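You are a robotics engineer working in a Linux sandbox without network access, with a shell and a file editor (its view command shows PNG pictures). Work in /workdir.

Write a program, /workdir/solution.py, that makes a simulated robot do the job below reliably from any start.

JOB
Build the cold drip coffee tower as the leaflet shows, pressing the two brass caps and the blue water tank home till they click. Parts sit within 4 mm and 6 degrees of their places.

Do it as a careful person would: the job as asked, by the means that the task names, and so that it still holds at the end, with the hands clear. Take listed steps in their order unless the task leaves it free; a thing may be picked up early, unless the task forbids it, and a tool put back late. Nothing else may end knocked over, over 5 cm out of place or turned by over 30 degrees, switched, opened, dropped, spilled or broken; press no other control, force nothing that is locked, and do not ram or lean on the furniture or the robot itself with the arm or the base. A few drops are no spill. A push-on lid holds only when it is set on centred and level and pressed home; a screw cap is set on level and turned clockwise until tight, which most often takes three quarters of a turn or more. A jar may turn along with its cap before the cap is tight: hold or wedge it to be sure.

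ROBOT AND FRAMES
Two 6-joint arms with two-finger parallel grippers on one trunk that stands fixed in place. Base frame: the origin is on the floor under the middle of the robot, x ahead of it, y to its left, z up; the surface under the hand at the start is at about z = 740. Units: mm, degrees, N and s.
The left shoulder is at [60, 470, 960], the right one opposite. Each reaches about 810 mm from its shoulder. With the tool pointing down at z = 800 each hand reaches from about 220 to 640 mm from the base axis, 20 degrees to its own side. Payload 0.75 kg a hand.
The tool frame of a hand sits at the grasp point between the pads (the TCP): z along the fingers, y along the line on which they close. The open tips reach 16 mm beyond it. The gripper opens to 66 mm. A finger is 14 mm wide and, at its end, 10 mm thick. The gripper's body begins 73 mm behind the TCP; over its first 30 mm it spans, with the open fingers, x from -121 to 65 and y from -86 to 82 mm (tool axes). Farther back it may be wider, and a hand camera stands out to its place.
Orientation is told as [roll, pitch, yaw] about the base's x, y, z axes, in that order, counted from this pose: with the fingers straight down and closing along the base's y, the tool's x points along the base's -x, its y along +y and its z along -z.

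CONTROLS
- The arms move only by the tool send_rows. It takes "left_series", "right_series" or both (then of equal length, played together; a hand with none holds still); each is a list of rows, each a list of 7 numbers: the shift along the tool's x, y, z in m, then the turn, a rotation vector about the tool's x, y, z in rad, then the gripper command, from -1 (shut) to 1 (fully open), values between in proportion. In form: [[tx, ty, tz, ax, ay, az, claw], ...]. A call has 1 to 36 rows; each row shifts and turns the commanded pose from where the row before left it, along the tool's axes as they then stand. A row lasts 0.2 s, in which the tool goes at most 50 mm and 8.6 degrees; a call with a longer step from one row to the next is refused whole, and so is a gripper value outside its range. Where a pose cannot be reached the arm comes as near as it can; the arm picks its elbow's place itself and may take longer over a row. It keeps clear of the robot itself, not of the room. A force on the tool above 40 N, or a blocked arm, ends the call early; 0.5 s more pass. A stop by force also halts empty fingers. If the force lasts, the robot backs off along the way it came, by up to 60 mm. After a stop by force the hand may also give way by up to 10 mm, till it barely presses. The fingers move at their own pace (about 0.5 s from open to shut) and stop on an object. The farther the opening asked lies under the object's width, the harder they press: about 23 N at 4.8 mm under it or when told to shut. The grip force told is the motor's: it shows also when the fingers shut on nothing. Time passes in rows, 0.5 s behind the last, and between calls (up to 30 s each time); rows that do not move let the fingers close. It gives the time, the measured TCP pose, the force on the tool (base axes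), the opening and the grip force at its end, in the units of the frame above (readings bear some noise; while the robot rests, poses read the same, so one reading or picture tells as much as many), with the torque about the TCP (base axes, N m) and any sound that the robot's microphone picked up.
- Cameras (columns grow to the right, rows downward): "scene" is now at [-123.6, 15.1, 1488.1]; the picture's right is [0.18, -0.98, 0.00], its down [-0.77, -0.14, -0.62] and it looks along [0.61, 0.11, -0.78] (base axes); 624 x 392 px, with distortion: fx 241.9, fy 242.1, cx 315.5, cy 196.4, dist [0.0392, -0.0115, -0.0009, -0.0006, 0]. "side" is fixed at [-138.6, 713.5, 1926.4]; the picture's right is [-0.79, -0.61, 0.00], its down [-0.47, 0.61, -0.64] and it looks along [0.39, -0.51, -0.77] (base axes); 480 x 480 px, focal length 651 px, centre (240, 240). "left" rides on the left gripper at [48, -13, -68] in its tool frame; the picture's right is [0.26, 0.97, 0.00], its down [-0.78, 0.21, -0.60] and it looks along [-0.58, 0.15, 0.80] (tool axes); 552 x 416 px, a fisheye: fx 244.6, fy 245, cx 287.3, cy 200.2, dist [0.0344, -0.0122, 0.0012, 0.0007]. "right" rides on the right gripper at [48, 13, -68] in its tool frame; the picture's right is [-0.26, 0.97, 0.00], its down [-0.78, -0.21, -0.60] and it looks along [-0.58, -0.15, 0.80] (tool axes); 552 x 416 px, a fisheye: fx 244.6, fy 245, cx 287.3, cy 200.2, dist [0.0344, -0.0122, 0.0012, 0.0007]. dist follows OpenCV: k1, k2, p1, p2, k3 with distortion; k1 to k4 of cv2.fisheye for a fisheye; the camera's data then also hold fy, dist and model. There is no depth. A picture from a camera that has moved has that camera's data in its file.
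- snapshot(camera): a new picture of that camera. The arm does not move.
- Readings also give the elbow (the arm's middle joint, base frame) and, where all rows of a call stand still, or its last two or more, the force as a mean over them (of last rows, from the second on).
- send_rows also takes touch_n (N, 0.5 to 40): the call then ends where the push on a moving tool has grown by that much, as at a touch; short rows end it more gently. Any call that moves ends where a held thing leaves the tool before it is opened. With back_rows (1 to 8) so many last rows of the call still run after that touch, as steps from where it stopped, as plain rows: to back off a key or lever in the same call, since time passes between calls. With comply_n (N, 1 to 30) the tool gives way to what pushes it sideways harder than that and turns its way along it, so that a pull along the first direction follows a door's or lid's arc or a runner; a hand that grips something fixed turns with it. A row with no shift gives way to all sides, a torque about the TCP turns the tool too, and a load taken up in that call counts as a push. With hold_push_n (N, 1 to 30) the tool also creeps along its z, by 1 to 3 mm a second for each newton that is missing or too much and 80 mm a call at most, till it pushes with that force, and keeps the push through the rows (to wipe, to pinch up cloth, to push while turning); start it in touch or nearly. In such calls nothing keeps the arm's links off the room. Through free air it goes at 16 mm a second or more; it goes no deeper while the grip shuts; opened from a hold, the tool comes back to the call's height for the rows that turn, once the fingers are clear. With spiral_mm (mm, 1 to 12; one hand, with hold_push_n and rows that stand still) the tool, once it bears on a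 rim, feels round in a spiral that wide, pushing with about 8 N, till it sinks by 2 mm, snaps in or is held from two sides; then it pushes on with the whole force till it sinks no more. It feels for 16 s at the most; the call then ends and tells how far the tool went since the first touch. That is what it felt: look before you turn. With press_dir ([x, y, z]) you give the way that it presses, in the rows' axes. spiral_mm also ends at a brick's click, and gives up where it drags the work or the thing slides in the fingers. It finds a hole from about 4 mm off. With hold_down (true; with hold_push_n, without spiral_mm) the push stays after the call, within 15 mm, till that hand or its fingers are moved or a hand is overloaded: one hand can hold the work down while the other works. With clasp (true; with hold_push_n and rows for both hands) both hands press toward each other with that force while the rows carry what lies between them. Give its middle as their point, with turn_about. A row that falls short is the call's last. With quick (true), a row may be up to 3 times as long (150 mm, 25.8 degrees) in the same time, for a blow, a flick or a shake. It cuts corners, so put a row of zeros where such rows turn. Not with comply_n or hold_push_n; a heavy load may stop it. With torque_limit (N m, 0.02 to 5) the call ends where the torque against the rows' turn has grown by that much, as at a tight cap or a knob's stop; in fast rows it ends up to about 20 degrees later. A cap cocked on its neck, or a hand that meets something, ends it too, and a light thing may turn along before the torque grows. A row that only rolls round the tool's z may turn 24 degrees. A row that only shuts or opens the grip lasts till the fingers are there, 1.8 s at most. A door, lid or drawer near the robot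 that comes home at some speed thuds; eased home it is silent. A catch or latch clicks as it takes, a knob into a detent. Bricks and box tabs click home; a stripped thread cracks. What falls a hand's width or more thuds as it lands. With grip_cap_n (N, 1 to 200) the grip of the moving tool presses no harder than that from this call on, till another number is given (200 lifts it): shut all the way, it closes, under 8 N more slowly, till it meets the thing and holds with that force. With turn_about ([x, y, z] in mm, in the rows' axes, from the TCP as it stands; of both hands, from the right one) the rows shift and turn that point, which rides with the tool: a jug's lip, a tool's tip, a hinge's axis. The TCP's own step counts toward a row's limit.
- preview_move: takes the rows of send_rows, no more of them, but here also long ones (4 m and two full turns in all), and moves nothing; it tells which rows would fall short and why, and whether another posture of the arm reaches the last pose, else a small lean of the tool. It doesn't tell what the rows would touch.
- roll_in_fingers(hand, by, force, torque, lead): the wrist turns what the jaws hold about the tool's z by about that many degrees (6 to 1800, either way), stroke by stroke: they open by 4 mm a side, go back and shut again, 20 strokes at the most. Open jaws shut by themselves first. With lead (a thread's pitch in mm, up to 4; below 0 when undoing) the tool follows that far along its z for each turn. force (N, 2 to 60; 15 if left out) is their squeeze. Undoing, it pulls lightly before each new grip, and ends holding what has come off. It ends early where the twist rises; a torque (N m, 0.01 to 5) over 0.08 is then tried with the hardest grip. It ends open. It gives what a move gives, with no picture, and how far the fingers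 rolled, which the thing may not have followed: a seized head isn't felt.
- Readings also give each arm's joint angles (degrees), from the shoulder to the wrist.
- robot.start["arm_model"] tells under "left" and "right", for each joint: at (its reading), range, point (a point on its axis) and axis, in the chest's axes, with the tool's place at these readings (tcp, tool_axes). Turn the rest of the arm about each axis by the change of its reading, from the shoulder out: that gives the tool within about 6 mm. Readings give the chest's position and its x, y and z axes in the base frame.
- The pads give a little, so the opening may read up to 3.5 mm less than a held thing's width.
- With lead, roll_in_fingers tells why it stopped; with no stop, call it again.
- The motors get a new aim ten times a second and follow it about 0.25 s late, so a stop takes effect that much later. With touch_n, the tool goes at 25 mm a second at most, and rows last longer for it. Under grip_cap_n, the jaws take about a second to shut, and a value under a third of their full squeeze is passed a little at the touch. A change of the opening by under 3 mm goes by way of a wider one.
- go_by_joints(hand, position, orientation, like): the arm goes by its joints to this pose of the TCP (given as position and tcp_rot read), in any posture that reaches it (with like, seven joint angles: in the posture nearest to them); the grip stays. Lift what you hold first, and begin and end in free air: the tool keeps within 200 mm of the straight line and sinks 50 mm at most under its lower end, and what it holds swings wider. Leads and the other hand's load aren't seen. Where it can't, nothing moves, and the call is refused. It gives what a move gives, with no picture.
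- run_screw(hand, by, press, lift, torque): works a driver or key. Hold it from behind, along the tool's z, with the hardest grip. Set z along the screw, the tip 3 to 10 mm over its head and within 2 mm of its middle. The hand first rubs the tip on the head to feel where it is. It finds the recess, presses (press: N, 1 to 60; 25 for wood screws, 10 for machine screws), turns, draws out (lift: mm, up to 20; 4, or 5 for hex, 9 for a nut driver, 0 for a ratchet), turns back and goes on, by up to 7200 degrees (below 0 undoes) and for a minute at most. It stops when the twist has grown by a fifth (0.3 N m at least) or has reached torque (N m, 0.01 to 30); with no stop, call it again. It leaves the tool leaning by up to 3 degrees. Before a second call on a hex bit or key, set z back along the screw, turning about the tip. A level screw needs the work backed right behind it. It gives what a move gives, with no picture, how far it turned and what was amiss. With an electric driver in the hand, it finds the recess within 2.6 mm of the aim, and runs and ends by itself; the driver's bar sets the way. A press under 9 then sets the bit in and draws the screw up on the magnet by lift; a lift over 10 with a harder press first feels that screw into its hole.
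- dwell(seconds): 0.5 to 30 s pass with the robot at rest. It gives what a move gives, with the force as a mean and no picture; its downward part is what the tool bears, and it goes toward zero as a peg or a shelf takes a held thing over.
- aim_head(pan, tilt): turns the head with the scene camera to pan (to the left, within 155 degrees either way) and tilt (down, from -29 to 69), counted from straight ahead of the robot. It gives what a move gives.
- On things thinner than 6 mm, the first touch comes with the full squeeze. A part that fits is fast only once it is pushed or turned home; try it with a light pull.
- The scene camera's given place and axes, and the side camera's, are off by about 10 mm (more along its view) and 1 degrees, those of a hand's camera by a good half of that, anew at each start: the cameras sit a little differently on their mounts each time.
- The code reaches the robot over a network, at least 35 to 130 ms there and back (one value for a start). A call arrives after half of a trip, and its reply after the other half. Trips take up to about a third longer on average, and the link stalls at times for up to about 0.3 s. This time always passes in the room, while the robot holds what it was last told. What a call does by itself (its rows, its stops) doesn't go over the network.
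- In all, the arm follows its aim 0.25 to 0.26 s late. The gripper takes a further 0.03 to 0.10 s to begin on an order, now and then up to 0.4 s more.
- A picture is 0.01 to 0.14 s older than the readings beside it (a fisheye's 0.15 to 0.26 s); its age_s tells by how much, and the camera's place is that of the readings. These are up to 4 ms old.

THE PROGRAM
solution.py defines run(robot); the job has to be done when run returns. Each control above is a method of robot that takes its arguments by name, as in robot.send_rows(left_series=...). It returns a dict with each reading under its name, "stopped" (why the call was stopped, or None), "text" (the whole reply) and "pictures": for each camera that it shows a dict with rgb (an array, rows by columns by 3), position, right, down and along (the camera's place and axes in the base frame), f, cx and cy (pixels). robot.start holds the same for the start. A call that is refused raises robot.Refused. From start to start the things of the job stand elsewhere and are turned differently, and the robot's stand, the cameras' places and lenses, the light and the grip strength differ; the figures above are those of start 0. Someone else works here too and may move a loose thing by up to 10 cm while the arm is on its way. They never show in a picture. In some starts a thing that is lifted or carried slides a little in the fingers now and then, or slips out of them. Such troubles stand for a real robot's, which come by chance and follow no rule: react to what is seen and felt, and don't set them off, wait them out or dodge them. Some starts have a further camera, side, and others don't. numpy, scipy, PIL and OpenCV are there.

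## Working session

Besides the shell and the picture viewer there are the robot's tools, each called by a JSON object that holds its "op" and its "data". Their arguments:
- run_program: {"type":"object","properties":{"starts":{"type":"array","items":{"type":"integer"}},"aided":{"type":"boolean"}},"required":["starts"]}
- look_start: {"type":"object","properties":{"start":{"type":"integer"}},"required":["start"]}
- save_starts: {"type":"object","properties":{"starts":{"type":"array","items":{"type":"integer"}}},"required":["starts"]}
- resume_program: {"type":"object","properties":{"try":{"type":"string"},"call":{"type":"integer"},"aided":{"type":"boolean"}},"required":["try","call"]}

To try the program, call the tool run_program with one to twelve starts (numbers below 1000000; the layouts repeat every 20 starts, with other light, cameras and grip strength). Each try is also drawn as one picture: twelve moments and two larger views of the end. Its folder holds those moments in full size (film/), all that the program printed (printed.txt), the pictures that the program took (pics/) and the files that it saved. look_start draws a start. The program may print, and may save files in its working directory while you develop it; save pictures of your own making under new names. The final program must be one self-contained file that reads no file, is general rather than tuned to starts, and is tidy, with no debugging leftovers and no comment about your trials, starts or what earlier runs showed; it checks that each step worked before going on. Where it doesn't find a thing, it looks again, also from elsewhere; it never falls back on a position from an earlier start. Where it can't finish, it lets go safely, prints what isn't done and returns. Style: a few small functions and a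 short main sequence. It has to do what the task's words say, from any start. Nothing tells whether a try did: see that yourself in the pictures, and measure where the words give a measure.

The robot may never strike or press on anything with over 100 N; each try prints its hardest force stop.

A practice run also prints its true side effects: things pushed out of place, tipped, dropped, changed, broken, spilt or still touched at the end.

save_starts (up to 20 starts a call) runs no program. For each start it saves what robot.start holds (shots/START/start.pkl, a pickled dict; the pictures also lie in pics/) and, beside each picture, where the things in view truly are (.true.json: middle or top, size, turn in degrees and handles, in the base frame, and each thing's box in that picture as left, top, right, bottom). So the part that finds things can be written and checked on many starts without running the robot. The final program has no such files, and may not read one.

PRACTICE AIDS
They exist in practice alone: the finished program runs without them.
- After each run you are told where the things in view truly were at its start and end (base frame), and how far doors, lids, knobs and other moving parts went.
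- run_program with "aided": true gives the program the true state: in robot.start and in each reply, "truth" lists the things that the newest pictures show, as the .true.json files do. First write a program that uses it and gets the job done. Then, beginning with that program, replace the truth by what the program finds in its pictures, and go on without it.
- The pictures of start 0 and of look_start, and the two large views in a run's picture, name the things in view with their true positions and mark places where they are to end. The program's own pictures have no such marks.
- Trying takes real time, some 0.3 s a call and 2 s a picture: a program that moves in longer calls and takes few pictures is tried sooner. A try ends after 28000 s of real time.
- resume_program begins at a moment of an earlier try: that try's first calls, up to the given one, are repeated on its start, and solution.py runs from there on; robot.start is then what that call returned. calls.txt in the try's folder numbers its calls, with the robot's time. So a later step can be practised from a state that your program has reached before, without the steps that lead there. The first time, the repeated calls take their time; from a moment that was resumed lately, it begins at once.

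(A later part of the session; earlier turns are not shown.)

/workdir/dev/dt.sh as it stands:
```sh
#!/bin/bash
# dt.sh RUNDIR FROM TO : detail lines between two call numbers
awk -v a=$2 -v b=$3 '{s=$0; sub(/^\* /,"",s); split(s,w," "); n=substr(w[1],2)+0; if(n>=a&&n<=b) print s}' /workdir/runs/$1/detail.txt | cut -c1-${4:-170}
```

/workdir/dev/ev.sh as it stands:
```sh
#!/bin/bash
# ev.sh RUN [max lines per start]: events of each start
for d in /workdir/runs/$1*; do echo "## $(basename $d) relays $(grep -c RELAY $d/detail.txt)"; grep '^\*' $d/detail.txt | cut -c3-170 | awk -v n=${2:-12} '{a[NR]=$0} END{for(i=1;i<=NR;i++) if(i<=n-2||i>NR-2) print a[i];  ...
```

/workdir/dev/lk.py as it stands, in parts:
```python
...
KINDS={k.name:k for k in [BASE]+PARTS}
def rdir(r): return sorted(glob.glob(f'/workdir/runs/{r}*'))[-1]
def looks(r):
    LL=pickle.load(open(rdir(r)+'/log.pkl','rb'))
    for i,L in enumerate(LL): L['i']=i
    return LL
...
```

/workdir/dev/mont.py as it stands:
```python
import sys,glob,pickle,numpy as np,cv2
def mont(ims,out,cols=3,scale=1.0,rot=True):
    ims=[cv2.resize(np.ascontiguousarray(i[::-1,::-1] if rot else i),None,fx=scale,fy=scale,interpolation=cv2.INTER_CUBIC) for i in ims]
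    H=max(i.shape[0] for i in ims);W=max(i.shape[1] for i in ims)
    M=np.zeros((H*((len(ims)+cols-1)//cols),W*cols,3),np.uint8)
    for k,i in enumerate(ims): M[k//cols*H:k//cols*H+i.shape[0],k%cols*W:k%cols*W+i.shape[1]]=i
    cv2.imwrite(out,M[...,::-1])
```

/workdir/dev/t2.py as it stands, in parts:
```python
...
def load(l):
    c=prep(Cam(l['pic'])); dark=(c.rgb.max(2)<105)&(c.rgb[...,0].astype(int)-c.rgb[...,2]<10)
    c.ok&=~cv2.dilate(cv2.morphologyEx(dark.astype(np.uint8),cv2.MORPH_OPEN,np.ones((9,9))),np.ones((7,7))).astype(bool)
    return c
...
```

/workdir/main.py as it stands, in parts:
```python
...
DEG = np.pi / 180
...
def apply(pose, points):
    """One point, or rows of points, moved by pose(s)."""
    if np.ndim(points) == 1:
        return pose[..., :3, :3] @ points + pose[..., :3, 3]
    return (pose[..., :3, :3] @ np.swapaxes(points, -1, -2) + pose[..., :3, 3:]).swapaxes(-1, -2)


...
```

```bash
cd /workdir; cat src/25_find.py; cat dev/lk.py; dev/ev.sh 023 14
```

```text
# ---------------------------------------------------------------- finding things

SPOTS = np.float32(np.stack(np.meshgrid(np.arange(200, 800, 4), np.arange(-640, 600, 4), TABLE, indexing="ij"), -1)[:, :, 0])


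class View:
    """A picture from a known place: its colours told against the table's, and which pixels are not yet spoken for."""

    def __init__(self, picture, camera, screens):
        self.picture, self.back = picture, inverse(camera)
        self.free = np.uint8(picture.shows(np.tensordot([1j, 1], np.indices(picture.rgb.shape[:2]), 1)))
        for shape, pose in screens:
            self.cover(shape, pose)
        red, green, blue = cv2.split(np.log(cv2.GaussianBlur(np.float32(picture.rgb), (0, 0), 0.7) + 6))
        tints = np.dstack([red - green, blue - green, green])
        pixels, free = self.project(SPOTS)
        seen = pick(tints, pixels)[free] if free.any() else tints.reshape(-1, 3)
        tints -= np.median(seen[np.argsort(norm((seen - np.median(seen, 0)) * [5, 5, 1], axis=1))[:len(seen) // 2 + 1]], 0)
        self.tints = [np.float16(tint) for tint in cv2.split(tints)]
        self.busy = np.float32(np.maximum(norm(picture.grain(), axis=-1) / 127, np.clip(norm(tints * [8, 8, 2], axis=-1) - 0.5, 0, 0.5)))

    def cover(self, shape, pose):
        for hull in shape.hulls:
            points = apply(self.back @ pose, hull.skin(20))
            points = points[points[:, 2] > 0.2 * norm(points, axis=1)]
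            if len(points):
                outline = cv2.convexHull(np.int32(pairs(self.picture.project(points)).round()))
                cv2.fillConvexPoly(self.free, outline, 0)
                cv2.polylines(self.free, [outline], True, 0, 4)

    def project(self, points):
        """Pixels for points in the base frame, and whether they are free and near enough to tell."""
        points = apply(np.float32(self.back), points)
        pixels = self.picture.project(points)
        return pixels, (pick(self.free, pixels) > 0) & (norm(points, axis=-1) < 480)


def hue(kind, view):
    """For each pixel, from 0 to 1: whether its tints are the kind's."""
    return 1 / (1 + sum(((np.float32(tint) - usual) / leeway) ** 2 for tint, usual, leeway in zip(view.tints, *kind.tint)) / 6) ** 2


def from_above(views, images, height):
    """The mean of what some images, one for each view, show at every spot."""
    total, count = 0, 0.3
    for view, image in zip(views, images):
        pixels, free = view.project(SPOTS + np.float32(UP * height))
        total, count = total + free * pick(image, pixels), count + free
    return np.float32(total / count)


def table_top(views):
    """The least and the greatest x and y of the table."""
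    bare = from_above(views, [np.uint8(cv2.blur(view.busy, (9, 9)) < 0.12) for view in views], 0) > 0.5
    bare = SPOTS[cv2.morphologyEx(np.uint8(bare), cv2.MORPH_OPEN, np.ones((13, 13))) > 0][:, :2]
    return bare.min(0) - 8, bare.max(0) + 8


def within(table, places, margin=0):
    return ((places[..., :2] > table[0] + margin) & (places[..., :2] < table[1] - margin)).all(-1)


def chances(kind, views):
    """For each spot, how much the views show of the kind's colour there, and how little of bare table."""
    height = max(kind.lifts) + 8
    colour = from_above(views, [view.hue for view in views], height)
    clutter = from_above(views, [cv2.blur(view.busy * view.free, (17, 17)) for view in views], height)
    return cv2.blur(colour, (5, 5)) * clutter ** 2 + 1e-12


@cache
def sketches(kind):
    """Points inside a kind; and points on its outline, with their directions, from every side in steps of 15 degrees."""
    inside = np.vstack([hull.middle + 0.8 * (hull.skin(kind.size / 8) - hull.middle) for hull in kind.shape.hulls])
    outlines = np.zeros((24, 12, 2, 48, 3), np.float32)
    for i, j in np.ndindex(24, 12):
        eye = kind.middle + (200 + kind.size) * (turn(2, i * 15 * DEG) @ turn(1, (j + 0.5) * 15 * DEG))[:3, 2]
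        lines = np.array(kind.shape.outline(eye, kind.size / 30))
        behind = hidden(lines[0], eye, kind.shape, -0.2)
        lines = lines[:, behind == behind.all()]
        outlines[i, j] = lines[:, np.linspace(0, lines.shape[1] - 1, 48).astype(int)]
    return np.float32(inside[RANDOM.choice(len(inside), 24)]), outlines


def likeness(kind, poses, views, blur):
    """How well the views bear out a kind at each pose: by its edges, and by its colour."""
    inside, outlines = sketches(kind)
    total, weight = np.zeros((2, len(poses))), np.full((2, len(poses)), 0.3)
    for view in views:
        picture, local = view.picture, np.float32(view.back @ poses)
        middles = apply(local, kind.middle)
        near = np.flatnonzero((norm(middles, axis=1) < 450 + kind.size / 2) & (middles[:, 2] > 0.4 * norm(middles, axis=1)))
        if not len(near):
            continue
        local, trust = local[near], np.minimum((200 + kind.size / 2) / norm(middles[near], axis=1), 1) ** 2
        x, y, z = -np.einsum("nji,nj->in", local[:, :3, :3], middles[near])
        lines = outlines[np.int32(np.arctan2(y, x) / DEG / 15 + 24.5) % 24, np.int32(np.arctan2(np.hypot(x, y), z) / DEG / 15.001)]
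        edge, normals = picture.lines(apply(local, lines[:, 0]), apply(local * np.float32([1, 1, 1, 0]), lines[:, 1]))
        face = picture.project(apply(local, inside))
        for k, (pixels, values) in enumerate([(edge, picture.support(edge, normals, blur)), (face, pick(view.hue, face))]):
            free = pick(view.free, pixels)
            total[k, near] += trust * (values * free).mean(1)
            weight[k, near] += trust * free.mean(1)
    return total / weight


def rest_tilts(kind):
    """The tilts at which a round kind can lie once it has toppled."""
    hull = ConvexHull(kind.corners[:, ::2])
    wide = norm(np.diff(hull.points[hull.simplices], axis=1)[:, 0], axis=1) > 7
    tilts = np.unique(np.abs(np.arctan2(hull.equations[wide, 0], -hull.equations[wide, 1])).round(2))
    return tilts[tilts > 0]


def laid(kind, guesses):
    """Poses for rows of: x and y of the middle, height of the lowest point above the table, turn and tilt."""
    x, y, lift, yaw, tilt = guesses.T
    poses = turn(2, yaw) @ turn(1, tilt) @ shift(*-kind.middle)
    return shift(x, y, TABLE + lift - (poses[:, 2, :3] @ kind.corners.T + poses[:, 2, 3:]).min(1)) @ poses


def sift(kind, tilts, views, table, obstacles, count):
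    """Tries a kind at many likely spots on the table, clear of the obstacles, and refines the best."""
    def merit(guesses, blur):
        poses = laid(kind, guesses)
        edges, colour = likeness(kind, poses, views, blur)
        overlap = np.maximum(-gaps(apply(poses, sketches(kind)[0]), obstacles) - blur, 0)
        return (1 + 0.4 * blur) * edges + 0.7 * np.tanh(2.5 * colour) - 0.2 * overlap + within(table, guesses)

    def best_around(places, scatter, blur):
        guesses = np.c_[places[:, :2] + RANDOM.normal(0, scatter, (count, 2)), RANDOM.choice(kind.lifts, count),
                        RANDOM.uniform(0, 2 * np.pi, count), RANDOM.choice(tilts, count)]
        guesses = guesses[np.argsort(-merit(guesses, blur + kind.size // 80))]
        cells = np.c_[guesses[:, :2] // 25, guesses[:, 4], guesses[:, 3] // 0.8 * (any(tilts) or not kind.round)]
        return guesses[np.sort(np.unique(cells, axis=0, return_index=True)[1])]

    odds = np.float64(chances(kind, views)[within(table, SPOTS)])
    guesses = best_around(RANDOM.choice(SPOTS[within(table, SPOTS)], count, p=odds / odds.sum()), 2, 3)
    places = guesses[np.sort(np.unique(guesses[:, :2] // 25, axis=0, return_index=True)[1])]
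    guesses = np.vstack([places[:15], best_around(places[(RANDOM.geometric(0.15, count) - 1) % len(places)], 7, 2)])
    for share, stride, blur in ((100, 4, 2), (60, 3, 2), (36, 2.5, 1), (24, 2, 1), (16, 1.5, 1), (10, 1, 0), (5, 0.5, 0)):
        guesses, angle = guesses[:share * count // 8000], min(2 / kind.size, 0.05)
        steps = RANDOM.normal(size=(len(guesses), 600 // share + 25, 5)) * [1, 1, 0, angle, angle * any(tilts)]
        steps[:, 0] = 0
        trials = guesses[:, None] + steps * stride * (1 + kind.size / 300)
        merits = merit(trials.reshape(-1, 5), blur).reshape(len(guesses), -1)
        guesses = trials[np.arange(len(guesses)), merits.argmax(1)][np.argsort(-merits.max(1))]
    return laid(kind, guesses[:1])[0]


def find(kind, views, table, obstacles):
    """The likeliest pose of a kind, and how well the views bear it out. It takes more to believe that it has toppled."""
    for view in views:
        view.hue = hue(kind, view)
    poses = [sift(kind, [0.0], views, table, obstacles, 3000 if kind.round else 8000)]
    if kind.round and likeness(kind, poses[0][None], views, 0)[0, 0] < 1.7 * kind.faint:
        poses.append(sift(kind, rest_tilts(kind), views, table, obstacles, 8000))
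    edges, colour = likeness(kind, np.array(poses), views, 0)
    scores = edges * np.tanh(4 * colour) * [np.interp(lean_of(pose) / DEG, [0, 10, 30, 110, 140], [1, 0.5, 0.93, 0.93, 0.8]) for pose in poses]
    return poses[scores.argmax()], scores.max()
"logged looks of a run"
import sys,pickle,json,glob; sys.path[:0]=['/workdir/dev','/workdir']
import main
from main import *
from mont import mont
np.set_printoptions(precision=1,suppress=True,linewidth=200)
KINDS={k.name:k for k in [BASE]+PARTS}
def rdir(r): return sorted(glob.glob(f'/workdir/runs/{r}*'))[-1]
def looks(r):
    LL=pickle.load(open(rdir(r)+'/log.pkl','rb'))
    for i,L in enumerate(LL): L['i']=i
    return LL
@lru_cache(6)
def pack(r,k): return pickle.load(open(f'{rdir(r)}/shots{k}.pkl','rb'))
def data(r,L):
    i=L if isinstance(L,int) else L['i']; d=pack(r,i//100)[i%100]; return dict(d,rgb=cv2.imdecode(d['jpg'],1)[...,::-1].copy())
def draw(r,L,scale=1,only=None,gam=.8,crop=None,marks=True):
    d=data(r,L); pic=Picture(d); back=inverse(L['cam']); im=cv2.resize((255*(d['rgb']/255)**gam).astype(np.uint8),None,fx=scale,fy=scale,interpolation=cv2.INTER_CUBIC)
    for i,(k,p,s,held,placed,lost) in enumerate(L['things']):
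        if not marks or lost or (only is not None and k not in only and i!=L['focus']) or norm((back@p)[:3,3])>500: continue
        sc=[(fingers(L['opening']),back@L['hand'])]+[(KINDS[t[0]].shape,back@t[1]) for j,t in enumerate(L['things']) if j!=i and not t[5] and not KINDS[t[0]].clear]
        P,_=visible_outline(pic,KINDS[k].shape,back@p,sc)
        for u,v in pairs(pic.project(apply(back@p,P)))[::2]: cv2.circle(im,(int(round((u+.5)*scale-.5)),int(round((v+.5)*scale-.5))),0 if scale<2 else 1,(0,255,0) if i==L['focus'] else (255,0,0),-1)
    if crop:
        k,p=L['things'][L['focus']][:2]; c=(pairs(pic.project(apply(back@p,[KINDS[k].middle])))[0]*scale).astype(int); w=int(crop*scale)
        im=np.pad(im,((w,w),(w,w),(0,0)))[max(c[1],0):max(c[1],0)+2*w,max(c[0],0):max(c[0],0)+2*w]
    return im
if __name__=='__main__':
    r=sys.argv[1]; LL=looks(r); o=dict(a.split('=') for a in sys.argv[2:] if '=' in a); ids=[int(a) for a in sys.argv[2:] if '=' not in a]
    mont([draw(r,LL[i],float(o.get('s',1)),crop=int(o.get('c',0)),marks=int(o.get('m',1))) for i in ids],'/workdir/v/a.png',int(o.get('cols',3)))
## 023_start220 relays 0
c47 found nozzle e[8.9 2.2 0.3] lean 53.5/50 foot -14
c56 found tank e[9.6 3. 1.3] lean 90.5/90 foot -6
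c139 MOVED pale post [650. 117. 802.] -> [647. 114. 802.] tilt 0
c260 MOVED funnel [428. -60. 873.] -> [427. -59. 920.] tilt 1
c261 PRINT filter: it did not stay there
c266 MOVED funnel [427. -59. 921.] -> [299. 465. 1028.] tilt 22
c266 MOVED filter [429. -59. 928.] -> [302. 466. 1034.] tilt 22
c271 MOVED funnel [298. 465. 1028.] -> [274. -43. 875.] tilt 40
c271 MOVED filter [302. 466. 1034.] -> [269. -44. 879.] tilt 40
c273 MOVED funnel [274. -43. 875.] -> [412. 68. 934.] tilt 21
c273 MOVED filter [269. -44. 879.] -> [414. 65. 940.] tilt 21
c275 MOVED funnel [412. 68. 934.] -> [274. 136. 950.] tilt 34
...
c429 PRINT Not done: filter, dish, pale post, pale post, pale shelf, cap, cap, nozzle, tank, lid (the filter could not be brought to its place).
c430 END looks 192 t920.9 wall 781 cpu 81 mem 438
## 023_start221 relays 0
c85 PRINT dark post: the hand did not come down on it
c414 MOVED pale shelf [370. 48. 950.] -> [370. 44. 951.] tilt 4
c476 PRINT cap: it does not go in
c478 PRINT cap: there is nowhere to put it down
c480 PRINT cap: there is nowhere to put it down
c482 PRINT cap: there is nowhere to put it down
c484 PRINT cap: there is nowhere to put it down
c486 PRINT cap: there is nowhere to put it down
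c487 PRINT cap: there is nowhere to put it down
c487 PRINT Not done: cap, nozzle, tank, lid (the cap could not be brought to its place).
c490 END looks 233 t765.0 wall 754 cpu 61 mem 354
## 023_start224 relays 2
c47 found tank e[-3.7 -0.4 1.4] lean 88.6/90 foot -12
c136 PRINT dark post: it does not sit right
c542 TEXT stopped in row 3 (right hand): the force on the tool passed its limit at 40 N (the readings are from after the stop); the commanded pose is now the me
c543 PRINT cap: stopped in row 3 (right hand): the force on the tool passed its limit at 40 N (the readings are from after the stop); the commanded pose is now the meas
c545 PRINT cap: there is nowhere to put it down
c547 PRINT cap: there is nowhere to put it down
c548 PRINT cap: there is nowhere to put it down
c549 PRINT cap: there is nowhere to put it down
c550 PRINT cap: there is nowhere to put it down
c551 PRINT cap: there is nowhere to put it down
c551 PRINT Not done: cap, cap, nozzle, tank, lid (the cap could not be brought to its place).
c554 END looks 251 t912.1 wall 848 cpu 69 mem 384
## 023_start226 relays 0
c48 found tank e[-3.4 2.8 1.2] lean 90.3/90 foot -12
c432 PRINT pale shelf: it does not sit right
c624 END looks 291 t1001.5 wall 978 cpu 73 mem 370
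## 023_start231 relays 2
c43 MOVED dish [592. -13. 748.] -> [599. 48. 748.] tilt 0
c43 PRINT dish: it is not where it was
c62 found dish e[3.7 0.5 0.5] lean 0.0/0 foot 0
c471 TEXT stopped in row 4 (right hand): the force on the tool passed its limit at 40 N (the readings are from after the stop); the commanded pose is now the me
c472 TEXT heard: pop
c472 PRINT cap: stopped in row 4 (right hand): the force on the tool passed its limit at 40 N (the readings are from after the stop); the commanded pose is now the meas
c474 PRINT cap: there is nowhere to put it down
c476 PRINT cap: there is nowhere to put it down
c478 PRINT cap: there is nowhere to put it down
c479 PRINT cap: there is nowhere to put it down
c480 PRINT cap: there is nowhere to put it down
c481 PRINT cap: there is nowhere to put it down
c481 PRINT Not done: cap, nozzle, tank, lid (the cap could not be brought to its place).
c484 END looks 224 t854.4 wall 805 cpu 61 mem 358
## 023_start232 relays 0
c562 END looks 264 t912.9 wall 889 cpu 67 mem 361
## 023_start234 relays 0
c234 PRINT filter: the fingers did not get hold of it
c238 MOVED filter [484. 289. 754.] -> [488. 287. 754.] tilt 0
c319 PRINT pale post: the hand did not come down on it
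c478 PRINT cap: the hand did not come down on it
c615 PRINT lid: the hand did not come down on it
c654 END looks 301 t1031.8 wall 984 cpu 73 mem 338
## 023_start238 relays 0
c56 found cap e[4.2 2.8 0.] lean 0.0/0 foot 0
c257 MOVED funnel [448. -72. 873.] -> [449. -72. 921.] tilt 2
c258 PRINT filter: it did not stay there
c260 TEXT heard: thud
c262 MOVED funnel [449. -72. 921.] -> [371. 401. 766.] tilt 90
c262 MOVED filter [450. -73. 928.] -> [879. 306. 752.] tilt 124
c434 PRINT filter: the filter is nowhere to be seen
c645 PRINT filter: the filter is nowhere to be seen
c671 found filter e[-342.1 -218.3 9.8] lean 88.9/124 foot -20
c671 PRINT Not done: filter, dish, pale post, pale post, pale shelf, cap, cap, nozzle, tank, lid (the filter could not be brought to its place).
c673 END looks 300 t1516.4 wall 1085 cpu 153 mem 1336
```

```bash
cd /workdir; grep -n '==' runs/023_start224/detail.txt | tr '\n' ';'; echo; dev/dt.sh 023_start224 470 546; echo; dev/dt.sh 023_start231 420 474
```

```text
46:c47 == beaker t106.0 cpu24;68:c90 == dark post t173.1 cpu27;110:c175 == dark post t308.8 cpu38;129:c212 == dark shelf t368.6 cpu41;151:c257 == funnel t440.6 cpu43;168:c289 == filter t498.7 cpu46;186:c323 == dish t554.7 cpu49;204:c357 == pale post t606.7 cpu52;239:c424 == pale post t708.8 cpu59;259:c463 == pale shelf t766.1 cpu63;277:c499 == cap t826.7 cpu65;
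c471 L215 g r j1.0/0.1 pale shelf 0.86/441 d0.5/0.0 e[-3.3 1.4 0.9] lean 0.1/0 foot 14
c474 L216 g r j0.3/0.1 pale shelf 0.92/408 d1.9/0.1 e[-4.4 2.3 -2.7] lean 0.5/1 foot 51 op 54.9 F[-3. -0. -6.]
c478 L217 g r j0.9/0.2 pale shelf 0.83/425 d1.2/0.2 e[-3.9 2.1 3.1] lean 0.1/0 foot 242 op 54.9 F[2. 2. 4.]
c479 L218 g l j1.2/0.2 pale shelf 0.84/141 d2.3/0.3 e[-3.2 1.6 0.9] lean 0.3/0 foot 242
c483 L219 g r j0.3/0.1 pale shelf 0.83/405 d0.3/0.1 e[-2.6 0.5 -0.5] lean 0.1/0 foot 224 op 54.9 F[2. 3. 4.]
c484 L220 g l j0.4/0.1 pale shelf 0.78/161 d0.9/0.1 e[-2.2 0.6 0.3] lean 0.3/0 foot 224
c487 L221 g r j0.1/0.0 pale shelf 0.84/406 d0.1/0.0 e[-2. 0.6 -0.3] lean 0.2/0 foot 225 op 54.9 F[-3. -3. -1.]
c488 L222 g l j0.2/0.0 pale shelf 0.82/159 d0.4/0.0 e[-1.9 0.7 0.] lean 0.1/0 foot 225
c490 L223 g r j0.1/0.0 pale shelf 0.85/406 d0.1/0.0 e[-1.7 1.2 0.7] lean 0.1/0 foot 214 op 54.9 F[2. 1. 3.]
c491 L224 g l j0.2/0.0 pale shelf 0.72/199 d0.1/0.0 e[-1.7 1.2 0.8] lean 0.1/0 foot 214
c493 L225 g r j0.1/0.0 pale shelf 0.83/390 d0.1/0.3 e[-1.3 0.3 -0.2] lean 1.3/1 foot 209 op 54.9 F[7. 7. 18.]
c494 L226 g l j0.2/0.0 pale shelf 0.71/202 d0.3/0.1 e[-1.5 0.4 0.] lean 1.3/1 foot 209
c498 L227 g r j1.2/0.1 pale shelf 0.91/303 d5.6/1.0 e[-0.1 -0.6 -6.1] lean 1.1/0 foot 210
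c499 L228 g l j0.4/0.0 pale shelf 0.47/239 d2.8/0.3 e[-1.7 0.3 -4.] lean 1.3/0 foot 210
c499 == cap t826.7 cpu65
c499 take cap right cost 6.2 at [331.7 -12.4 740.7] lean 0 hand tilt 5/5
c503 L229 g r j2.9/0.3 cap 0.89/151 d0.7/0.0 e[-2. 0.3 0.7] lean 0.0/0 foot 0 op 43.9 F[0. 2. 3.]
c505 L230 g r j0.1/0.1 cap 0.88/151 d0.2/0.0 e[-2.2 0.4 0.7] lean 0.0/0 foot 0 op 43.9 F[1. 3. 3.]
c507 L231 g r j0.1/0.0 cap 0.89/153 d0.1/0.0 e[-2.1 0.4 0.7] lean 0.0/0 foot 0 op 43.9 F[2. 3. 4.]
c509 L232 g r j0.6/0.0 cap 0.90/197 d0.2/0.0 e[-2.2 0.6 0.7] lean 0.0/0 foot 0 op 43.9 F[1. 3. 3.]
c512 L233 g r j1.2/0.3 cap 0.81/152 d1.8/0.2 e[-2.3 0.6 -1.5] lean 0.2/0 foot 34 op 20.9 F[-1. -1. -5.]
c516 L234 g r j4.3/0.4 cap 0.78/176 d4.5/0.3 e[-2. 0.9 -5.1] lean 0.6/1 foot 239 op 20.9 F[14. 9. 3.]
c517 L235 g l j0.8/0.1 cap 0.67/16 d0.3/0.1 e[-1.7 0.7 -5.1] lean 0.6/1 foot 239
c521 L236 g r j1.8/0.1 cap 0.77/159 d1.9/0.1 e[-2.2 0.9 -5.4] lean 0.8/1 foot 226 op 20.9 F[2. 1. -2.]
c522 L237 g l j0.4/0.1 cap 0.32/26 d0.1/0.0 e[-2.1 0.8 -5.3] lean 0.8/1 foot 226
c525 L238 g r j0.6/0.1 cap 0.80/162 d0.7/0.0 e[-2.5 0.5 -5.7] lean 0.3/0 foot 235 op 20.9 F[10. 7. 4.]
c526 L239 g l j0.4/0.0 cap 0.45/26 d1.6/0.1 e[-3.1 0.1 -4.2] lean 0.4/0 foot 235
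c529 L240 g r j0.4/0.0 cap 0.75/164 d0.3/0.1 e[-2.6 0.9 -4.4] lean 0.2/0 foot 227 op 20.9 F[13. 8. 4.]
c530 L241 g l j0.0/0.0 cap 0.31/26 d0.1/0.0 e[-3.6 0.8 -3.3] lean 0.2/0 foot 226
c532 L242 g r j1.0/0.0 cap 0.71/161 d0.9/0.1 e[-3.1 0.5 -4.5] lean 0.4/0 foot 219 op 20.9 F[13. 8. 7.]
c533 L243 g l j0.1/0.1 cap 0.17/25 d0.1/0.0 e[-3.1 0.5 -4.5] lean 0.4/0 foot 219
c542 TEXT stopped in row 3 (right hand): the force on the tool passed its limit at 40 N (the readings are from after the stop); the commanded pose is now the me
c543 PRINT cap: stopped in row 3 (right hand): the force on the tool passed its limit at 40 N (the readings are from after the stop); the commanded pose is now the measur
c545 L244 g r j1.2/0.1 cap 0.79/164 d3.7/1.2 e[-1.9 1.1 -5.5] lean 0.8/1 foot 258 op 20.6 F[-15. -10. -7.]
c545 PRINT cap: there is nowhere to put it down

c421 L194 g r j2.4/0.3 cap 0.89/146 d0.5/0.0 e[3.4 -0.6 0.1] lean 0.0/0 foot 0 op 43.9 F[-6. -5. 4.]
c423 L195 g r j0.2/0.0 cap 0.88/145 d0.2/0.0 e[3.5 -0.5 0.1] lean 0.0/0 foot 0 op 43.9 F[-5. -6. 3.]
c425 L196 g r j1.6/0.2 cap 0.85/181 d0.2/0.0 e[3.5 -0.4 0.1] lean 0.0/0 foot 0 op 43.9 F[1. 1. 3.]
c428 L197 g r j2.0/0.2 cap 0.77/134 d2.9/0.2 e[3. -0.4 -0.7] lean 0.2/0 foot 37 op 20.8 F[1. -1. -5.]
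c431 L198 g r j2.0/0.2 cap 0.65/144 d2.1/0.4 e[3.1 -0.4 0.7] lean 0.4/0 foot 245 op 20.8 F[14. 12. 4.]
c432 L199 g l j1.9/0.1 cap 0.49/28 d0.6/0.1 e[2.8 -0.7 0.1] lean 0.4/0 foot 246
c434 L200 g r j0.4/0.1 cap 0.66/142 d0.5/0.1 e[2.6 -1.4 1.1] lean 0.2/1 foot 225 op 20.8 F[14. 13. 3.]
c435 L201 g l j0.4/0.0 cap 0.53/29 d0.5/0.2 e[2.9 -1.2 0.7] lean 0.2/1 foot 225
c437 L202 g r j0.5/0.1 cap 0.65/145 d0.6/0.1 e[2.7 -0.9 0.5] lean 0.4/0 foot 214 op 20.8 F[13. 12. 2.]
c438 L203 g l j0.6/0.0 cap 0.48/26 d0.4/0.2 e[2.8 -0.8 0.2] lean 0.4/0 foot 214
c440 TEXT heard: snap
c441 L204 g r j0.5/0.1 cap 0.56/121 d0.5/0.1 e[3.2 -1.8 -0.3] lean 0.9/0 foot 211 op 20.8 F[2. 1. 1.]
c442 L205 g l j0.5/0.0 cap 0.38/19 d0.1/0.2 e[3.1 -1.9 -0.2] lean 0.9/0 foot 211
c446 L206 g r j0.7/0.1 cap 0.77/112 d1.0/0.1 e[3.3 -0.6 0.2] lean 0.9/0 foot 210 op 43.7 F[-11. -12. -5.]
c447 L207 g l j0.3/0.1 cap 0.46/46 d0.8/0.1 e[3.4 -0.3 -0.6] lean 0.9/0 foot 210
c447 == cap t789.1 cpu57
c447 take cap right cost 6.5 at [404.9 -183.7 740.] lean 0 hand tilt 2/2
c450 L208 g r j1.1/0.3 cap 0.88/144 d0.4/0.0 e[3.3 -0.7 0.] lean 0.0/0 foot 0 op 43.7 F[3. 1. 2.]
c452 L209 g r j0.2/0.0 cap 0.89/185 d0.3/0.0 e[3.4 -1.1 -0.] lean 0.0/0 foot 0 op 43.7 F[-1. -1. 3.]
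c455 L210 g r j2.2/0.2 cap 0.83/143 d2.6/0.1 e[4.1 -1.2 -2.] lean 0.4/0 foot 38 op 20.7 F[0. 0. -6.]
c458 L211 g r j2.9/0.1 cap 0.69/158 d2.9/0.0 e[3.5 0.6 0.2] lean 0.2/0 foot 248 op 20.7 F[10. 14. 3.]
c459 L212 g l j1.5/0.2 cap 0.50/20 d0.1/0.0 e[3.6 0.6 0.2] lean 0.2/0 foot 248
c461 L213 g r j0.6/0.1 cap 0.69/144 d0.6/0.0 e[3.2 -0.1 1.] lean 0.3/0 foot 225 op 20.7 F[9. 13. 2.]
c462 L214 g l j0.6/0.0 cap 0.50/19 d0.1/0.0 e[3.2 -0.1 1.] lean 0.3/0 foot 225
c464 L215 g r j1.1/0.3 cap 0.67/145 d1.1/0.3 e[2.9 -0. 2.7] lean 0.3/0 foot 211 op 20.7 F[3. 2. 6.]
c465 L216 g l j0.5/0.0 cap 0.58/24 d0.3/0.5 e[2.7 -0.2 3.8] lean 0.3/0 foot 210
c471 TEXT stopped in row 4 (right hand): the force on the tool passed its limit at 40 N (the readings are from after the stop); the commanded pose is now the me
c472 TEXT heard: pop
c472 PRINT cap: stopped in row 4 (right hand): the force on the tool passed its limit at 40 N (the readings are from after the stop); the commanded pose is now the measur
c474 L217 g r j0.9/0.1 cap 0.73/151 d3.6/0.5 e[4. 0.6 0.5] lean 0.7/0 foot 246 op 20.7 F[-7. -10. -6.]
c474 PRINT cap: there is nowhere to put it down
```

```bash
cd /workdir; dev/dt.sh 023_start221 385 478; ls runs/023_start221 runs/023_start221/film; cat runs/023_start221/calls.txt | sed -n 400,404p | cut -c1-300
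```

```text
c385 L181 g r j0.8/0.3 pale shelf 0.91/300 d1.9/0.7 e[8.2 4. -4.1] lean 3.9/4 foot 200
c386 L182 g l j0.3/0.0 pale shelf 0.78/247 d3.7/1.0 e[8.3 1.9 -1.2] lean 3.2/4 foot 200
c386 == cap t615.4 cpu51
c386 take cap right cost 6.8 at [502.1 -151.3 739.9] lean 0 hand tilt 8/8
c389 L183 g r j3.2/0.4 cap 0.88/146 d1.0/0.0 e[8.2 1.4 -0.1] lean 0.0/0 foot 0 op 43.9 F[-1. -1. 2.]
c391 L184 g r j1.7/0.1 cap 0.87/146 d1.1/0.0 e[8.3 0.3 -0.1] lean 0.0/0 foot 0 op 43.9 F[-3. -2. 3.]
c393 L185 g r j0.3/0.0 cap 0.84/192 d0.1/0.0 e[8.4 0.3 -0.1] lean 0.0/0 foot 0 op 43.9 F[2. 1. 4.]
c396 L186 g r j0.2/0.0 cap 0.78/144 d1.0/0.1 e[7.1 0.2 -3.1] lean 0.5/0 foot 35 op 20.5 F[0. -1. -5.]
c399 L187 g r j1.6/0.4 cap 0.69/141 d2.2/0.3 e[8.5 2. -2.2] lean 0.4/0 foot 246 op 20.5 F[4. 6. -0.]
c400 L188 g l j2.3/0.3 cap 0.41/22 d2.5/0.3 e[7.8 0.9 -0.1] lean 0.2/0 foot 246
c402 L189 g r j0.4/0.1 cap 0.67/148 d0.6/0.0 e[8.1 1.3 1.5] lean 0.2/0 foot 224 op 20.5 F[8. 12. 2.]
c403 L190 g l j0.2/0.1 cap 0.62/21 d0.1/0.0 e[8. 1.4 1.4] lean 0.2/0 foot 224
c405 L191 g r j0.4/0.1 cap 0.68/150 d0.4/0.0 e[8.2 1.2 1.9] lean 0.6/0 foot 214 op 20.5 F[9. 11. 2.]
c406 L192 g l j0.2/0.1 cap 0.61/24 d0.2/0.0 e[8.2 1.1 2.1] lean 0.7/0 foot 214
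c408 TEXT heard: snap
c409 L193 g r j0.2/0.0 cap 0.67/149 d0.2/0.0 e[8.1 1.2 1.6] lean 1.2/1 foot 211 op 20.5 F[3. 5. 3.]
c410 L194 g l j0.2/0.1 cap 0.67/24 d0.6/0.3 e[7.9 0.9 2.2] lean 1.6/1 foot 211
c414 MOVED pale shelf [370. 48. 950.] -> [370. 44. 951.] tilt 4
c414 L195 g r j1.7/0.2 cap 0.79/121 d4.0/0.4 e[9.1 1.8 -1.4] lean 1.9/3 foot 210 op 43.4 F[-8. -12. -4.]
c415 L196 g l j0.3/0.1 cap 0.18/57 d0.0/0.0 e[9.1 1.9 -1.4] lean 1.9/3 foot 210
c415 == cap t661.0 cpu53
c415 take cap left cost 7.2 at [537.9 81.7 739.7] lean 0 hand tilt 11/11
c418 L197 g l j1.3/0.0 cap 0.90/139 d0.5/0.0 e[8.5 2.7 -0.3] lean 0.0/0 foot 0 op 43.7 F[2. -1. 3.]
c420 L198 g l j0.1/0.0 cap 0.90/140 d0.3/0.0 e[8.5 2.4 -0.3] lean 0.0/0 foot 0 op 43.7 F[3. -2. 4.]
c422 L199 g l j0.1/0.0 cap 0.89/140 d0.4/0.0 e[8.3 2.7 -0.3] lean 0.0/0 foot 0 op 43.7 F[4. -2. 3.]
c424 L200 g l j0.6/0.0 cap 0.87/179 d0.0/0.0 e[8.3 2.8 -0.3] lean 0.0/0 foot 0 op 43.7 F[1. -0. 3.]
c427 L201 g l j0.0/0.0 cap 0.76/136 d0.8/0.1 e[8.3 3.5 -3.9] lean 0.6/0 foot 35 op 20.8 F[8. -6. -5.]
c430 L202 g l j2.4/0.2 cap 0.73/146 d2.3/0.2 e[8.4 2.4 0.8] lean 0.7/0 foot 241 op 20.8 F[0. 2. 3.]
c431 L203 g r j3.4/0.1 cap 0.66/26 d0.8/1.2 e[7.9 2.7 0.5] lean 1.9/0 foot 241
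c435 L204 g l j1.0/0.1 cap 0.77/135 d1.0/0.1 e[8.3 1.9 -1.2] lean 0.3/2 foot 226 op 20.8 F[1. -1. 4.]
c436 L205 g r j0.4/0.1 cap 0.66/27 d0.7/0.2 e[7.9 2.2 0.3] lean 0.2/2 foot 226
c438 L206 g l j0.6/0.0 cap 0.73/138 d0.5/0.1 e[8.3 1.7 -1.3] lean 1.4/3 foot 220 op 21.1 F[5. -5. 16.]
c439 L207 g r j0.3/0.1 cap 0.66/24 d0.4/0.3 e[8. 1.8 -1.2] lean 1.1/3 foot 220
c444 L208 g l j0.5/0.1 cap 0.74/135 d0.8/0.1 e[8.5 1.3 -0.9] lean 0.3/2 foot 227 op 20.7 F[1. -0. 4.]
c445 L209 g r j0.2/0.0 cap 0.65/21 d0.5/0.1 e[8.3 1.4 0.5] lean 0.4/2 foot 227
c447 L210 g l j0.8/0.0 cap 0.73/146 d0.7/0.2 e[7.7 1.1 -0.3] lean 1.8/3 foot 220 op 20.9 F[4. -3. 14.]
c448 L211 g r j0.1/0.1 cap 0.51/21 d0.1/0.0 e[7.7 1.1 -0.2] lean 1.7/3 foot 220
c452 L212 g l j0.7/0.0 cap 0.77/139 d1.0/0.0 e[8.2 2. -0.4] lean 0.2/1 foot 225 op 20.9 F[-0. 1. 2.]
c453 L213 g r j0.1/0.0 cap 0.59/20 d0.0/0.0 e[8.2 2. -0.4] lean 0.2/1 foot 225
c455 L214 g l j1.0/0.0 cap 0.73/145 d1.0/0.1 e[7.6 2. -0.4] lean 1.3/2 foot 220 op 20.8 F[5. -6. 17.]
c456 L215 g r j0.1/0.1 cap 0.43/25 d0.0/0.1 e[7.5 2. -0.4] lean 1.2/2 foot 220
c461 L216 g l j1.1/0.1 cap 0.75/137 d1.0/0.1 e[7.7 1.4 -0.2] lean 0.2/1 foot 226 op 20.6 F[0. 2. 3.]
c462 L217 g r j0.1/0.0 cap 0.51/20 d0.0/0.0 e[7.7 1.4 -0.2] lean 0.2/1 foot 226
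c464 L218 g l j0.1/0.1 cap 0.77/138 d0.1/0.1 e[8.4 1.4 0.7] lean 0.3/1 foot 227 op 20.6 F[2. -1. 4.]
c465 L219 g r j0.1/0.0 cap 0.60/18 d0.0/0.0 e[8.4 1.4 0.6] lean 0.3/1 foot 227
c467 L220 g l j0.7/0.0 cap 0.74/141 d0.7/0.0 e[7.9 1.1 -0.5] lean 1.6/2 foot 220 op 21.0 F[4. -5. 17.]
c468 L221 g r j0.1/0.0 cap 0.56/18 d0.0/0.0 e[7.9 1.1 -0.5] lean 1.6/2 foot 220
c471 L222 g l j0.6/0.0 cap 0.78/143 d0.6/0.0 e[8. 1.5 -0.6] lean 0.2/1 foot 225 op 21.0 F[0. -0. 4.]
c472 L223 g r j0.0/0.0 cap 0.67/17 d0.0/0.0 e[8. 0.5 -0.6] lean 0.2/1 foot 225
c474 L224 g l j0.8/0.0 cap 0.74/148 d0.7/0.1 e[7.9 0.7 -0.3] lean 1.2/2 foot 221 op 21.0 F[2. -2. 15.]
c475 L225 g r j0.1/0.0 cap 0.53/22 d0.2/0.2 e[7.9 0.7 -0.5] lean 1.0/2 foot 220
c476 PRINT cap: it does not go in
c478 L226 g l j0.3/0.4 cap 0.76/144 d0.8/0.4 e[7.4 0.6 -4.3] lean 0.3/1 foot 267 op 21.0 F[1. -0. -6.]
c478 PRINT cap: there is nowhere to put it down
runs/023_start221:
calls.txt
detail.txt
events.pkl
film
film.png
log.pkl
pics
printed.txt
shots0.pkl
shots1.pkl
shots2.pkl
solution.py

runs/023_start221/film:
00_0s.png
01_25s.png
02_56s.png
03_109s.png
04_141s.png
05_186s.png
06_238s.png
07_305s.png
08_390s.png
09_511s.png
10_644s.png
11_765s.png
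400 648.8 s snapshot
401 651.0 s send_rows
402 651.1 s snapshot
403 651.4 s snapshot
404 653.1 s send_rows
```

```bash
cd /workdir; dev/dt.sh 023_start234 222 240 190; echo; dev/dt.sh 023_start234 305 320 190;  echo; dev/dt.sh 023_start234 468 479 190; echo; dev/dt.sh 023_start234 605 616 190; for d in runs/023* runs/022*; do grep heard $d/detail.txt | sed 's/^\* //' | while read c rest; do echo -n "$(sed -n "s/^${c#c} .* s //p" $d/calls.txt):${rest#TEXT heard: } "; done; echo; done
```

```text
c223 L104 g l j2.2/0.3 funnel 0.75/219 d0.7/0.1 e[6. 2. -0.4] lean 1.2/0 foot 103
c224 L105 g r j0.4/0.1 funnel 0.64/133 d1.7/0.2 e[5.7 2.6 1.2] lean 1.3/0 foot 103
c224 == filter t371.9 cpu39
c224 take filter left cost 0.1 at [488.8 294.1 740.4] lean 0 hand tilt 21/21
c227 L106 g l j1.8/0.1 filter 0.72/209 d0.7/0.0 e[4.8 4.4 0.4] lean 0.0/0 foot 0 op 19.9 F[0. -0. 4.]
c229 L107 g l j0.1/0.0 filter 0.71/209 d0.1/0.0 e[4.7 4.4 0.5] lean 0.0/0 foot 0 op 19.9 F[2. -1. 4.]
c231 L108 g l j0.1/0.0 filter 0.72/206 d0.1/0.0 e[4.8 4.4 0.5] lean 0.0/0 foot 0 op 19.9 F[2. -0. 2.]
c233 L109 g l j1.4/0.1 filter 0.71/257 d0.1/0.0 e[4.7 4.4 0.4] lean 0.0/0 foot 0 op 19.9 F[3. -0. 4.]
c234 PRINT filter: the fingers did not get hold of it
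c236 take filter left cost 0.1 at [488.7 293.4 740.4] lean 0 hand tilt 21/21
c238 MOVED filter [484. 289. 754.] -> [488. 287. 754.] tilt 0
c238 L110 g l j1.6/0.3 filter 0.71/206 d3.4/0.0 e[3.7 4.7 0.5] lean 0.0/0 foot 0 op 19.9 F[2. 0. 4.]
c240 L111 g l j0.3/0.0 filter 0.73/205 d0.3/0.0 e[4. 4.5 0.5] lean 0.0/0 foot 0 op 19.9 F[2. -0. 4.]

c306 L143 g l j0.1/0.0 pale post 0.79/246 d0.4/0.0 e[4.3 5.2 0.1] lean 0.0/0 foot 12 op 43.1 F[2. -1. 3.]
c308 L144 g l j0.2/0.0 pale post 0.78/251 d0.1/0.0 e[4.2 5. 0.2] lean 0.0/0 foot 12 op 43.1 F[1. -0. 4.]
c310 L145 g l j0.2/0.0 pale post 0.78/255 d0.3/0.0 e[4. 5.1 0.2] lean 0.0/0 foot 12 op 43.1 F[4. -2. 4.]
c313 L146 g l j0.4/0.1 pale post 0.80/385 d0.1/0.0 e[4.1 5.1 0.1] lean 0.0/0 foot 12 op 43.1 F[3. -2. 4.]
c315 L147 g l j0.5/0.1 pale post 0.80/385 d2.5/0.1 e[2.5 6.5 -1.2] lean 0.1/0 foot 12 op 43.1 F[12. -6. -1.]
c317 L148 g l j0.2/0.1 pale post 0.78/390 d0.8/0.0 e[3. 6.2 -1.8] lean 0.1/0 foot 12 op 43.1 F[13. -7. -3.]
c319 L149 g l j0.4/0.1 pale post 0.76/387 d0.4/0.1 e[3.3 6. -1.7] lean 0.2/0 foot 12 op 43.1 F[3. -1. -3.]
c319 PRINT pale post: the hand did not come down on it

c468 L216 g r j1.7/0.1 cap 0.87/143 d0.7/0.0 e[6.6 1.8 -0.3] lean 0.0/0 foot 0 op 44.0 F[2. 1. 3.]
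c470 L217 g r j0.1/0.0 cap 0.89/139 d0.1/0.0 e[6.6 1.8 -0.3] lean 0.0/0 foot 0 op 44.0 F[2. 1. 3.]
c472 L218 g r j0.1/0.0 cap 0.90/139 d0.3/0.0 e[6.5 1.5 -0.3] lean 0.0/0 foot 0 op 44.0 F[2. 1. 4.]
c474 L219 g r j2.8/0.2 cap 0.88/177 d0.5/0.0 e[6.2 1.1 -0.4] lean 0.0/0 foot 0 op 44.0 F[-4. -4. 4.]
c476 L220 g r j2.0/0.2 cap 0.85/177 d0.3/0.0 e[6.5 1.1 -0.2] lean 0.0/0 foot 0 op 44.0 F[1. 1. 5.]
c478 L221 g r j1.6/0.1 cap 0.86/172 d0.2/0.0 e[6.3 1. -0.2] lean 0.0/0 foot 0 op 44.0 F[-0. 1. -6.]
c478 PRINT cap: the hand did not come down on it

c606 L279 g l j0.1/0.0 lid 0.88/317 d0.1/0.0 e[2.6 6.5 -0.7] lean 0.1/0 foot 0 op 39.1 F[-8. 5. 1.]
c609 L280 g l j0.2/0.0 lid 0.86/356 d0.1/0.0 e[2.6 6.6 -0.7] lean 0.1/0 foot 0 op 39.1 F[-4. 2. 2.]
c611 L281 g l j0.3/0.0 lid 0.87/355 d0.1/0.0 e[2.7 6.5 -0.7] lean 0.1/0 foot 0 op 39.1 F[-4. 3. 2.]
c613 L282 g l j0.2/0.0 lid 0.86/357 d0.1/0.0 e[2.7 6.5 -0.7] lean 0.1/0 foot 0 op 39.1 F[0. 1. 2.]
c615 L283 g l j0.1/0.0 lid 0.86/353 d0.0/0.0 e[2.7 6.5 -0.7] lean 0.1/0 foot 0 op 39.1 F[0. 1. 3.]
c615 PRINT lid: the hand did not come down on it
send_rows:thud 
send_rows:snap 

send_rows:snap send_rows:snap send_rows:snap 
send_rows:snap go_by_joints:pop 
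send_rows:snap send_rows:snap send_rows:snap 
send_rows:snap send_rows:snap send_rows:snap 
send_rows:thud 
send_rows:snap send_rows:snap send_rows:snap 
send_rows:snap send_rows:snap send_rows:snap 
send_rows:snap send_rows:pop 
```

```bash
cd /workdir/dev; export OPENBLAS_NUM_THREADS=1; cat > q5.py <<'E'
from lk import *
r=sys.argv[1]; LL=looks(r)
for a,b in zip(sys.argv[2::2],sys.argv[3::2]):
  for L in LL[int(a):int(b)+1]:
    k,p=L['things'][L['focus']][:2]; K=KINDS[k]; pin=apply(p,[0,0,K.pinch]); tip=apply(L['hand'],[2,0,16-K.depth])
    print(L['i'],k,'tip-pinch',tip-pin,'tool',(tip-pin)@L['hand'][:3,:3],'q',L['read']/DEG,'w',L['ways'].astype(int),'cmd-read',(L['command']-L['read'])/DEG)
  print()
E
python3 q5.py 023_start234 106 109 143 149 216 221 278 283 | sed 's/  */ /g'
```

```text
106 filter tip-pinch [ 0.5 3.1 40. ] tool [-13.9 3.3 -37.5] q [-24.4 22.3 110.8 10.1 28.2 -22.6] w [-1 1 1 1 -1 -1] cmd-read [-0.2 -0.4 -0.3 0.2 0.1 -0.3]
107 filter tip-pinch [ 2.8 -0.3 44.6] tool [-18.5 0.1 -40.7] q [-24.4 22. 110.2 9.1 28.6 -21.5] w [-1 1 1 1 -1 -1] cmd-read [-0.5 -0.4 -0. 1.1 0.1 -1.2]
108 filter tip-pinch [ 1.7 0.1 45.8] tool [-18. 0.5 -42.1] q [-24.6 21.7 110.5 9.8 28.5 -22.2] w [-1 1 1 1 -1 -1] cmd-read [-0.4 -0.3 -0.1 0.6 0.1 -0.7]
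109 filter tip-pinch [ 1.4 -1.7 1.4] tool [-2.1 -1.4 -0.7] q [-24.8 27.8 111.2 12.9 21.8 -25.8] w [-1 1 1 1 -1 -1] cmd-read [-0.3 -0.3 0. 1.1 -0.1 -1.1]

143 pale post tip-pinch [ 3.9 -1.8 55.7] tool [-14.8 3. -53.8] q [-24.9 40.1 64.4 -7.4 66. 34.9] w [ 1 1 1 -1 -1 1] cmd-read [ 0.1 -0.5 -0.1 -0.4 -0. -0.1]
144 pale post tip-pinch [ 2.1 -1.2 53.1] tool [-12.6 1.2 -51.6] q [-24.8 40.2 64.8 -7.7 66. 34.7] w [ 1 1 1 -1 -1 1] cmd-read [ 0.2 -0.5 -0.2 -0.2 -0.1 0.2]
145 pale post tip-pinch [ 1.5 1. 49.4] tool [ -9.7 1.7 -48.4] q [-24.6 40.2 65.5 -8. 65.5 35.3] w [ 1 1 1 -1 -1 1] cmd-read [-0.1 -0.5 -0.8 0.1 0.3 -0.3]
146 pale post tip-pinch [ 2.3 -1.6 2.2] tool [-2.9 1. -1.6] q [-24.9 44. 67.8 -8.1 59.3 35.8] w [ 1 1 1 -1 -1 1] cmd-read [ 0. -0.7 0.2 -0.2 -0.3 -0.1]
147 pale post tip-pinch [ 1.7 -3.1 -1.4] tool [-3.2 -0.2 2.1] q [-24.9 44. 68.4 -8.5 58.8 36.1] w [ 1 -1 1 -1 -1 1] cmd-read [ 0.1 -2.4 -0.3 0.1 0.2 -0.3]
148 pale post tip-pinch [-1.1 -0.8 -6.4] tool [ 1.1 -1.3 6.3] q [-24.9 44. 69.5 -8.4 57.9 36.1] w [ 1 -1 1 1 -1 -1] cmd-read [ 0.1 -2.8 -0.3 0.3 0.3 -0.7]
149 pale post tip-pinch [-2. -0.1 -6.5] tool [ 2.2 -1.7 6.2] q [-24.9 43.9 69.7 -8.4 58.1 35.7] w [ 1 -1 1 1 1 -1] cmd-read [ 0.1 -2.6 -0.6 0.2 0.5 -0.4]

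216 cap tip-pinch [-3.1 0.5 30.3] tool [ -4.5 1.9 -30. ] q [ 53.6 18.1 126. -15.9 26.7 39.9] w [ 1 1 1 -1 -1 1] cmd-read [ 0.3 -0.3 0.8 -0.9 -0.4 0.7]
217 cap tip-pinch [-2. -2.1 32.5] tool [ -5. -1.1 -32.2] q [ 53.4 17.6 126.3 -16.3 27.1 39.9] w [ 1 1 1 -1 -1 1] cmd-read [ 0.2 -0.3 0.9 -0.5 -0.8 0.5]
218 cap tip-pinch [-1.1 -1.1 32.7] tool [ -6.5 -0.6 -32. ] q [ 53.4 17.7 126.3 -16.9 26.8 40.6] w [ 1 1 1 -1 -1 1] cmd-read [ 0.2 -0.3 0.8 0. -0.5 -0.1]
219 cap tip-pinch [4.5 4.4 4.3] tool [-6.8 2.1 -2.7] q [ 53. 23.4 125.3 -20.9 21.2 45. ] w [-1 1 -1 -1 -1 1] cmd-read [-0.1 -0.3 0. -0.7 -0.6 0.6]
220 cap tip-pinch [-2.3 -0.8 -2.5] tool [2.9 0.3 1.9] q [ 53.6 23.7 126.7 -22. 20.6 46.3] w [ 1 1 1 -1 -1 1] cmd-read [ 0.3 -0.3 0.7 -0.4 -0.4 0.2]
221 cap tip-pinch [4.8 3.3 7.9] tool [-7.6 1. -6.2] q [ 53.1 22.3 125.7 -21.7 21.8 45.3] w [-1 -1 -1 1 1 -1] cmd-read [-0.2 -2.1 -0.3 0.2 -0.1 -0.3]

278 lid tip-pinch [-2.8 0.9 21.2] tool [ -9.4 0.1 -19.2] q [-21.1 46.1 76.8 6.5 24. -11. ] w [-1 1 -1 1 -1 -1] cmd-read [-0.2 -1.3 -0.5 0.8 -0.3 -0.6]
279 lid tip-pinch [-1.8 0.6 22.7] tool [-11.2 0.2 -19.8] q [-21.1 46.1 76.6 6.7 24.1 -11. ] w [-1 1 -1 1 -1 -1] cmd-read [-0.2 -1.6 -0.3 0.7 -0.6 -0.8]
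280 lid tip-pinch [ 2.2 -1.2 7.5] tool [-6.4 -0.6 -4.7] q [-21. 48.2 76.4 7.2 20.7 -11.7] w [-1 1 -1 1 -1 -1] cmd-read [-0.3 -0.9 -0.3 1.6 -0.1 -1.6]
281 lid tip-pinch [ 2.2 -0.2 6.9] tool [-5.7 0.4 -4.3] q [-21.1 48.2 76.4 8.1 21. -12.6] w [-1 1 -1 1 1 -1] cmd-read [-0.3 -1. -0.2 0.6 0.2 -0.6]
282 lid tip-pinch [ 2. -1. 6.8] tool [-5.7 -0.4 -4.2] q [-21.1 48.2 76.4 7.6 20.8 -11.9] w [-1 1 -1 -1 1 1] cmd-read [-0.3 -0.9 -0.3 0.4 0.5 -0.4]
283 lid tip-pinch [ 1.6 -1.2 6.4] tool [-5.2 -0.7 -4.1] q [-21.1 48.3 76.4 7.4 20.8 -11.7] w [-1 1 -1 1 1 -1] cmd-read [-0.3 -0.9 -0.4 1.2 0.5 -1.4]
```

```bash
cd /workdir/dev; export OPENBLAS_NUM_THREADS=1; cat > q6.py <<'E'
from lk import *
E=pickle.load(open(rdir(sys.argv[1])+'/events.pkl','rb'))['ev']; on=False
for e in E:
    if e[0]=='look':
        on=int(sys.argv[2])<=e[3]<int(sys.argv[3])
        if on: print('look',e[3])
    elif on and e[0]=='note':
        r=e[2]; h=e[1]; print(h,r[h+'_position'],r[h+'_opening'],r[h+'_grip_force'],r[h+'_force'],e[5])
E
python3 q6.py 023_start234 109 110; python3 lk.py 023_start234 109 110 s=3 c=70 cols=2
```

```text
look 109
left [481.3, 293.8, 782.9] 0.0 23.3 [0.9, -0.2, 2.5] 0
left [479.7, 293.2, 781.6] 19.9 0.0 [2.2, -0.8, 3.5] 20
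left [478.2, 290.8, 830.2] 19.9 0.0 [-0.4, 0.2, -5.6] 20
left [478.5, 294.3, 826.9] 19.9 0.0 [2.5, 0.5, 3.7] 20
```

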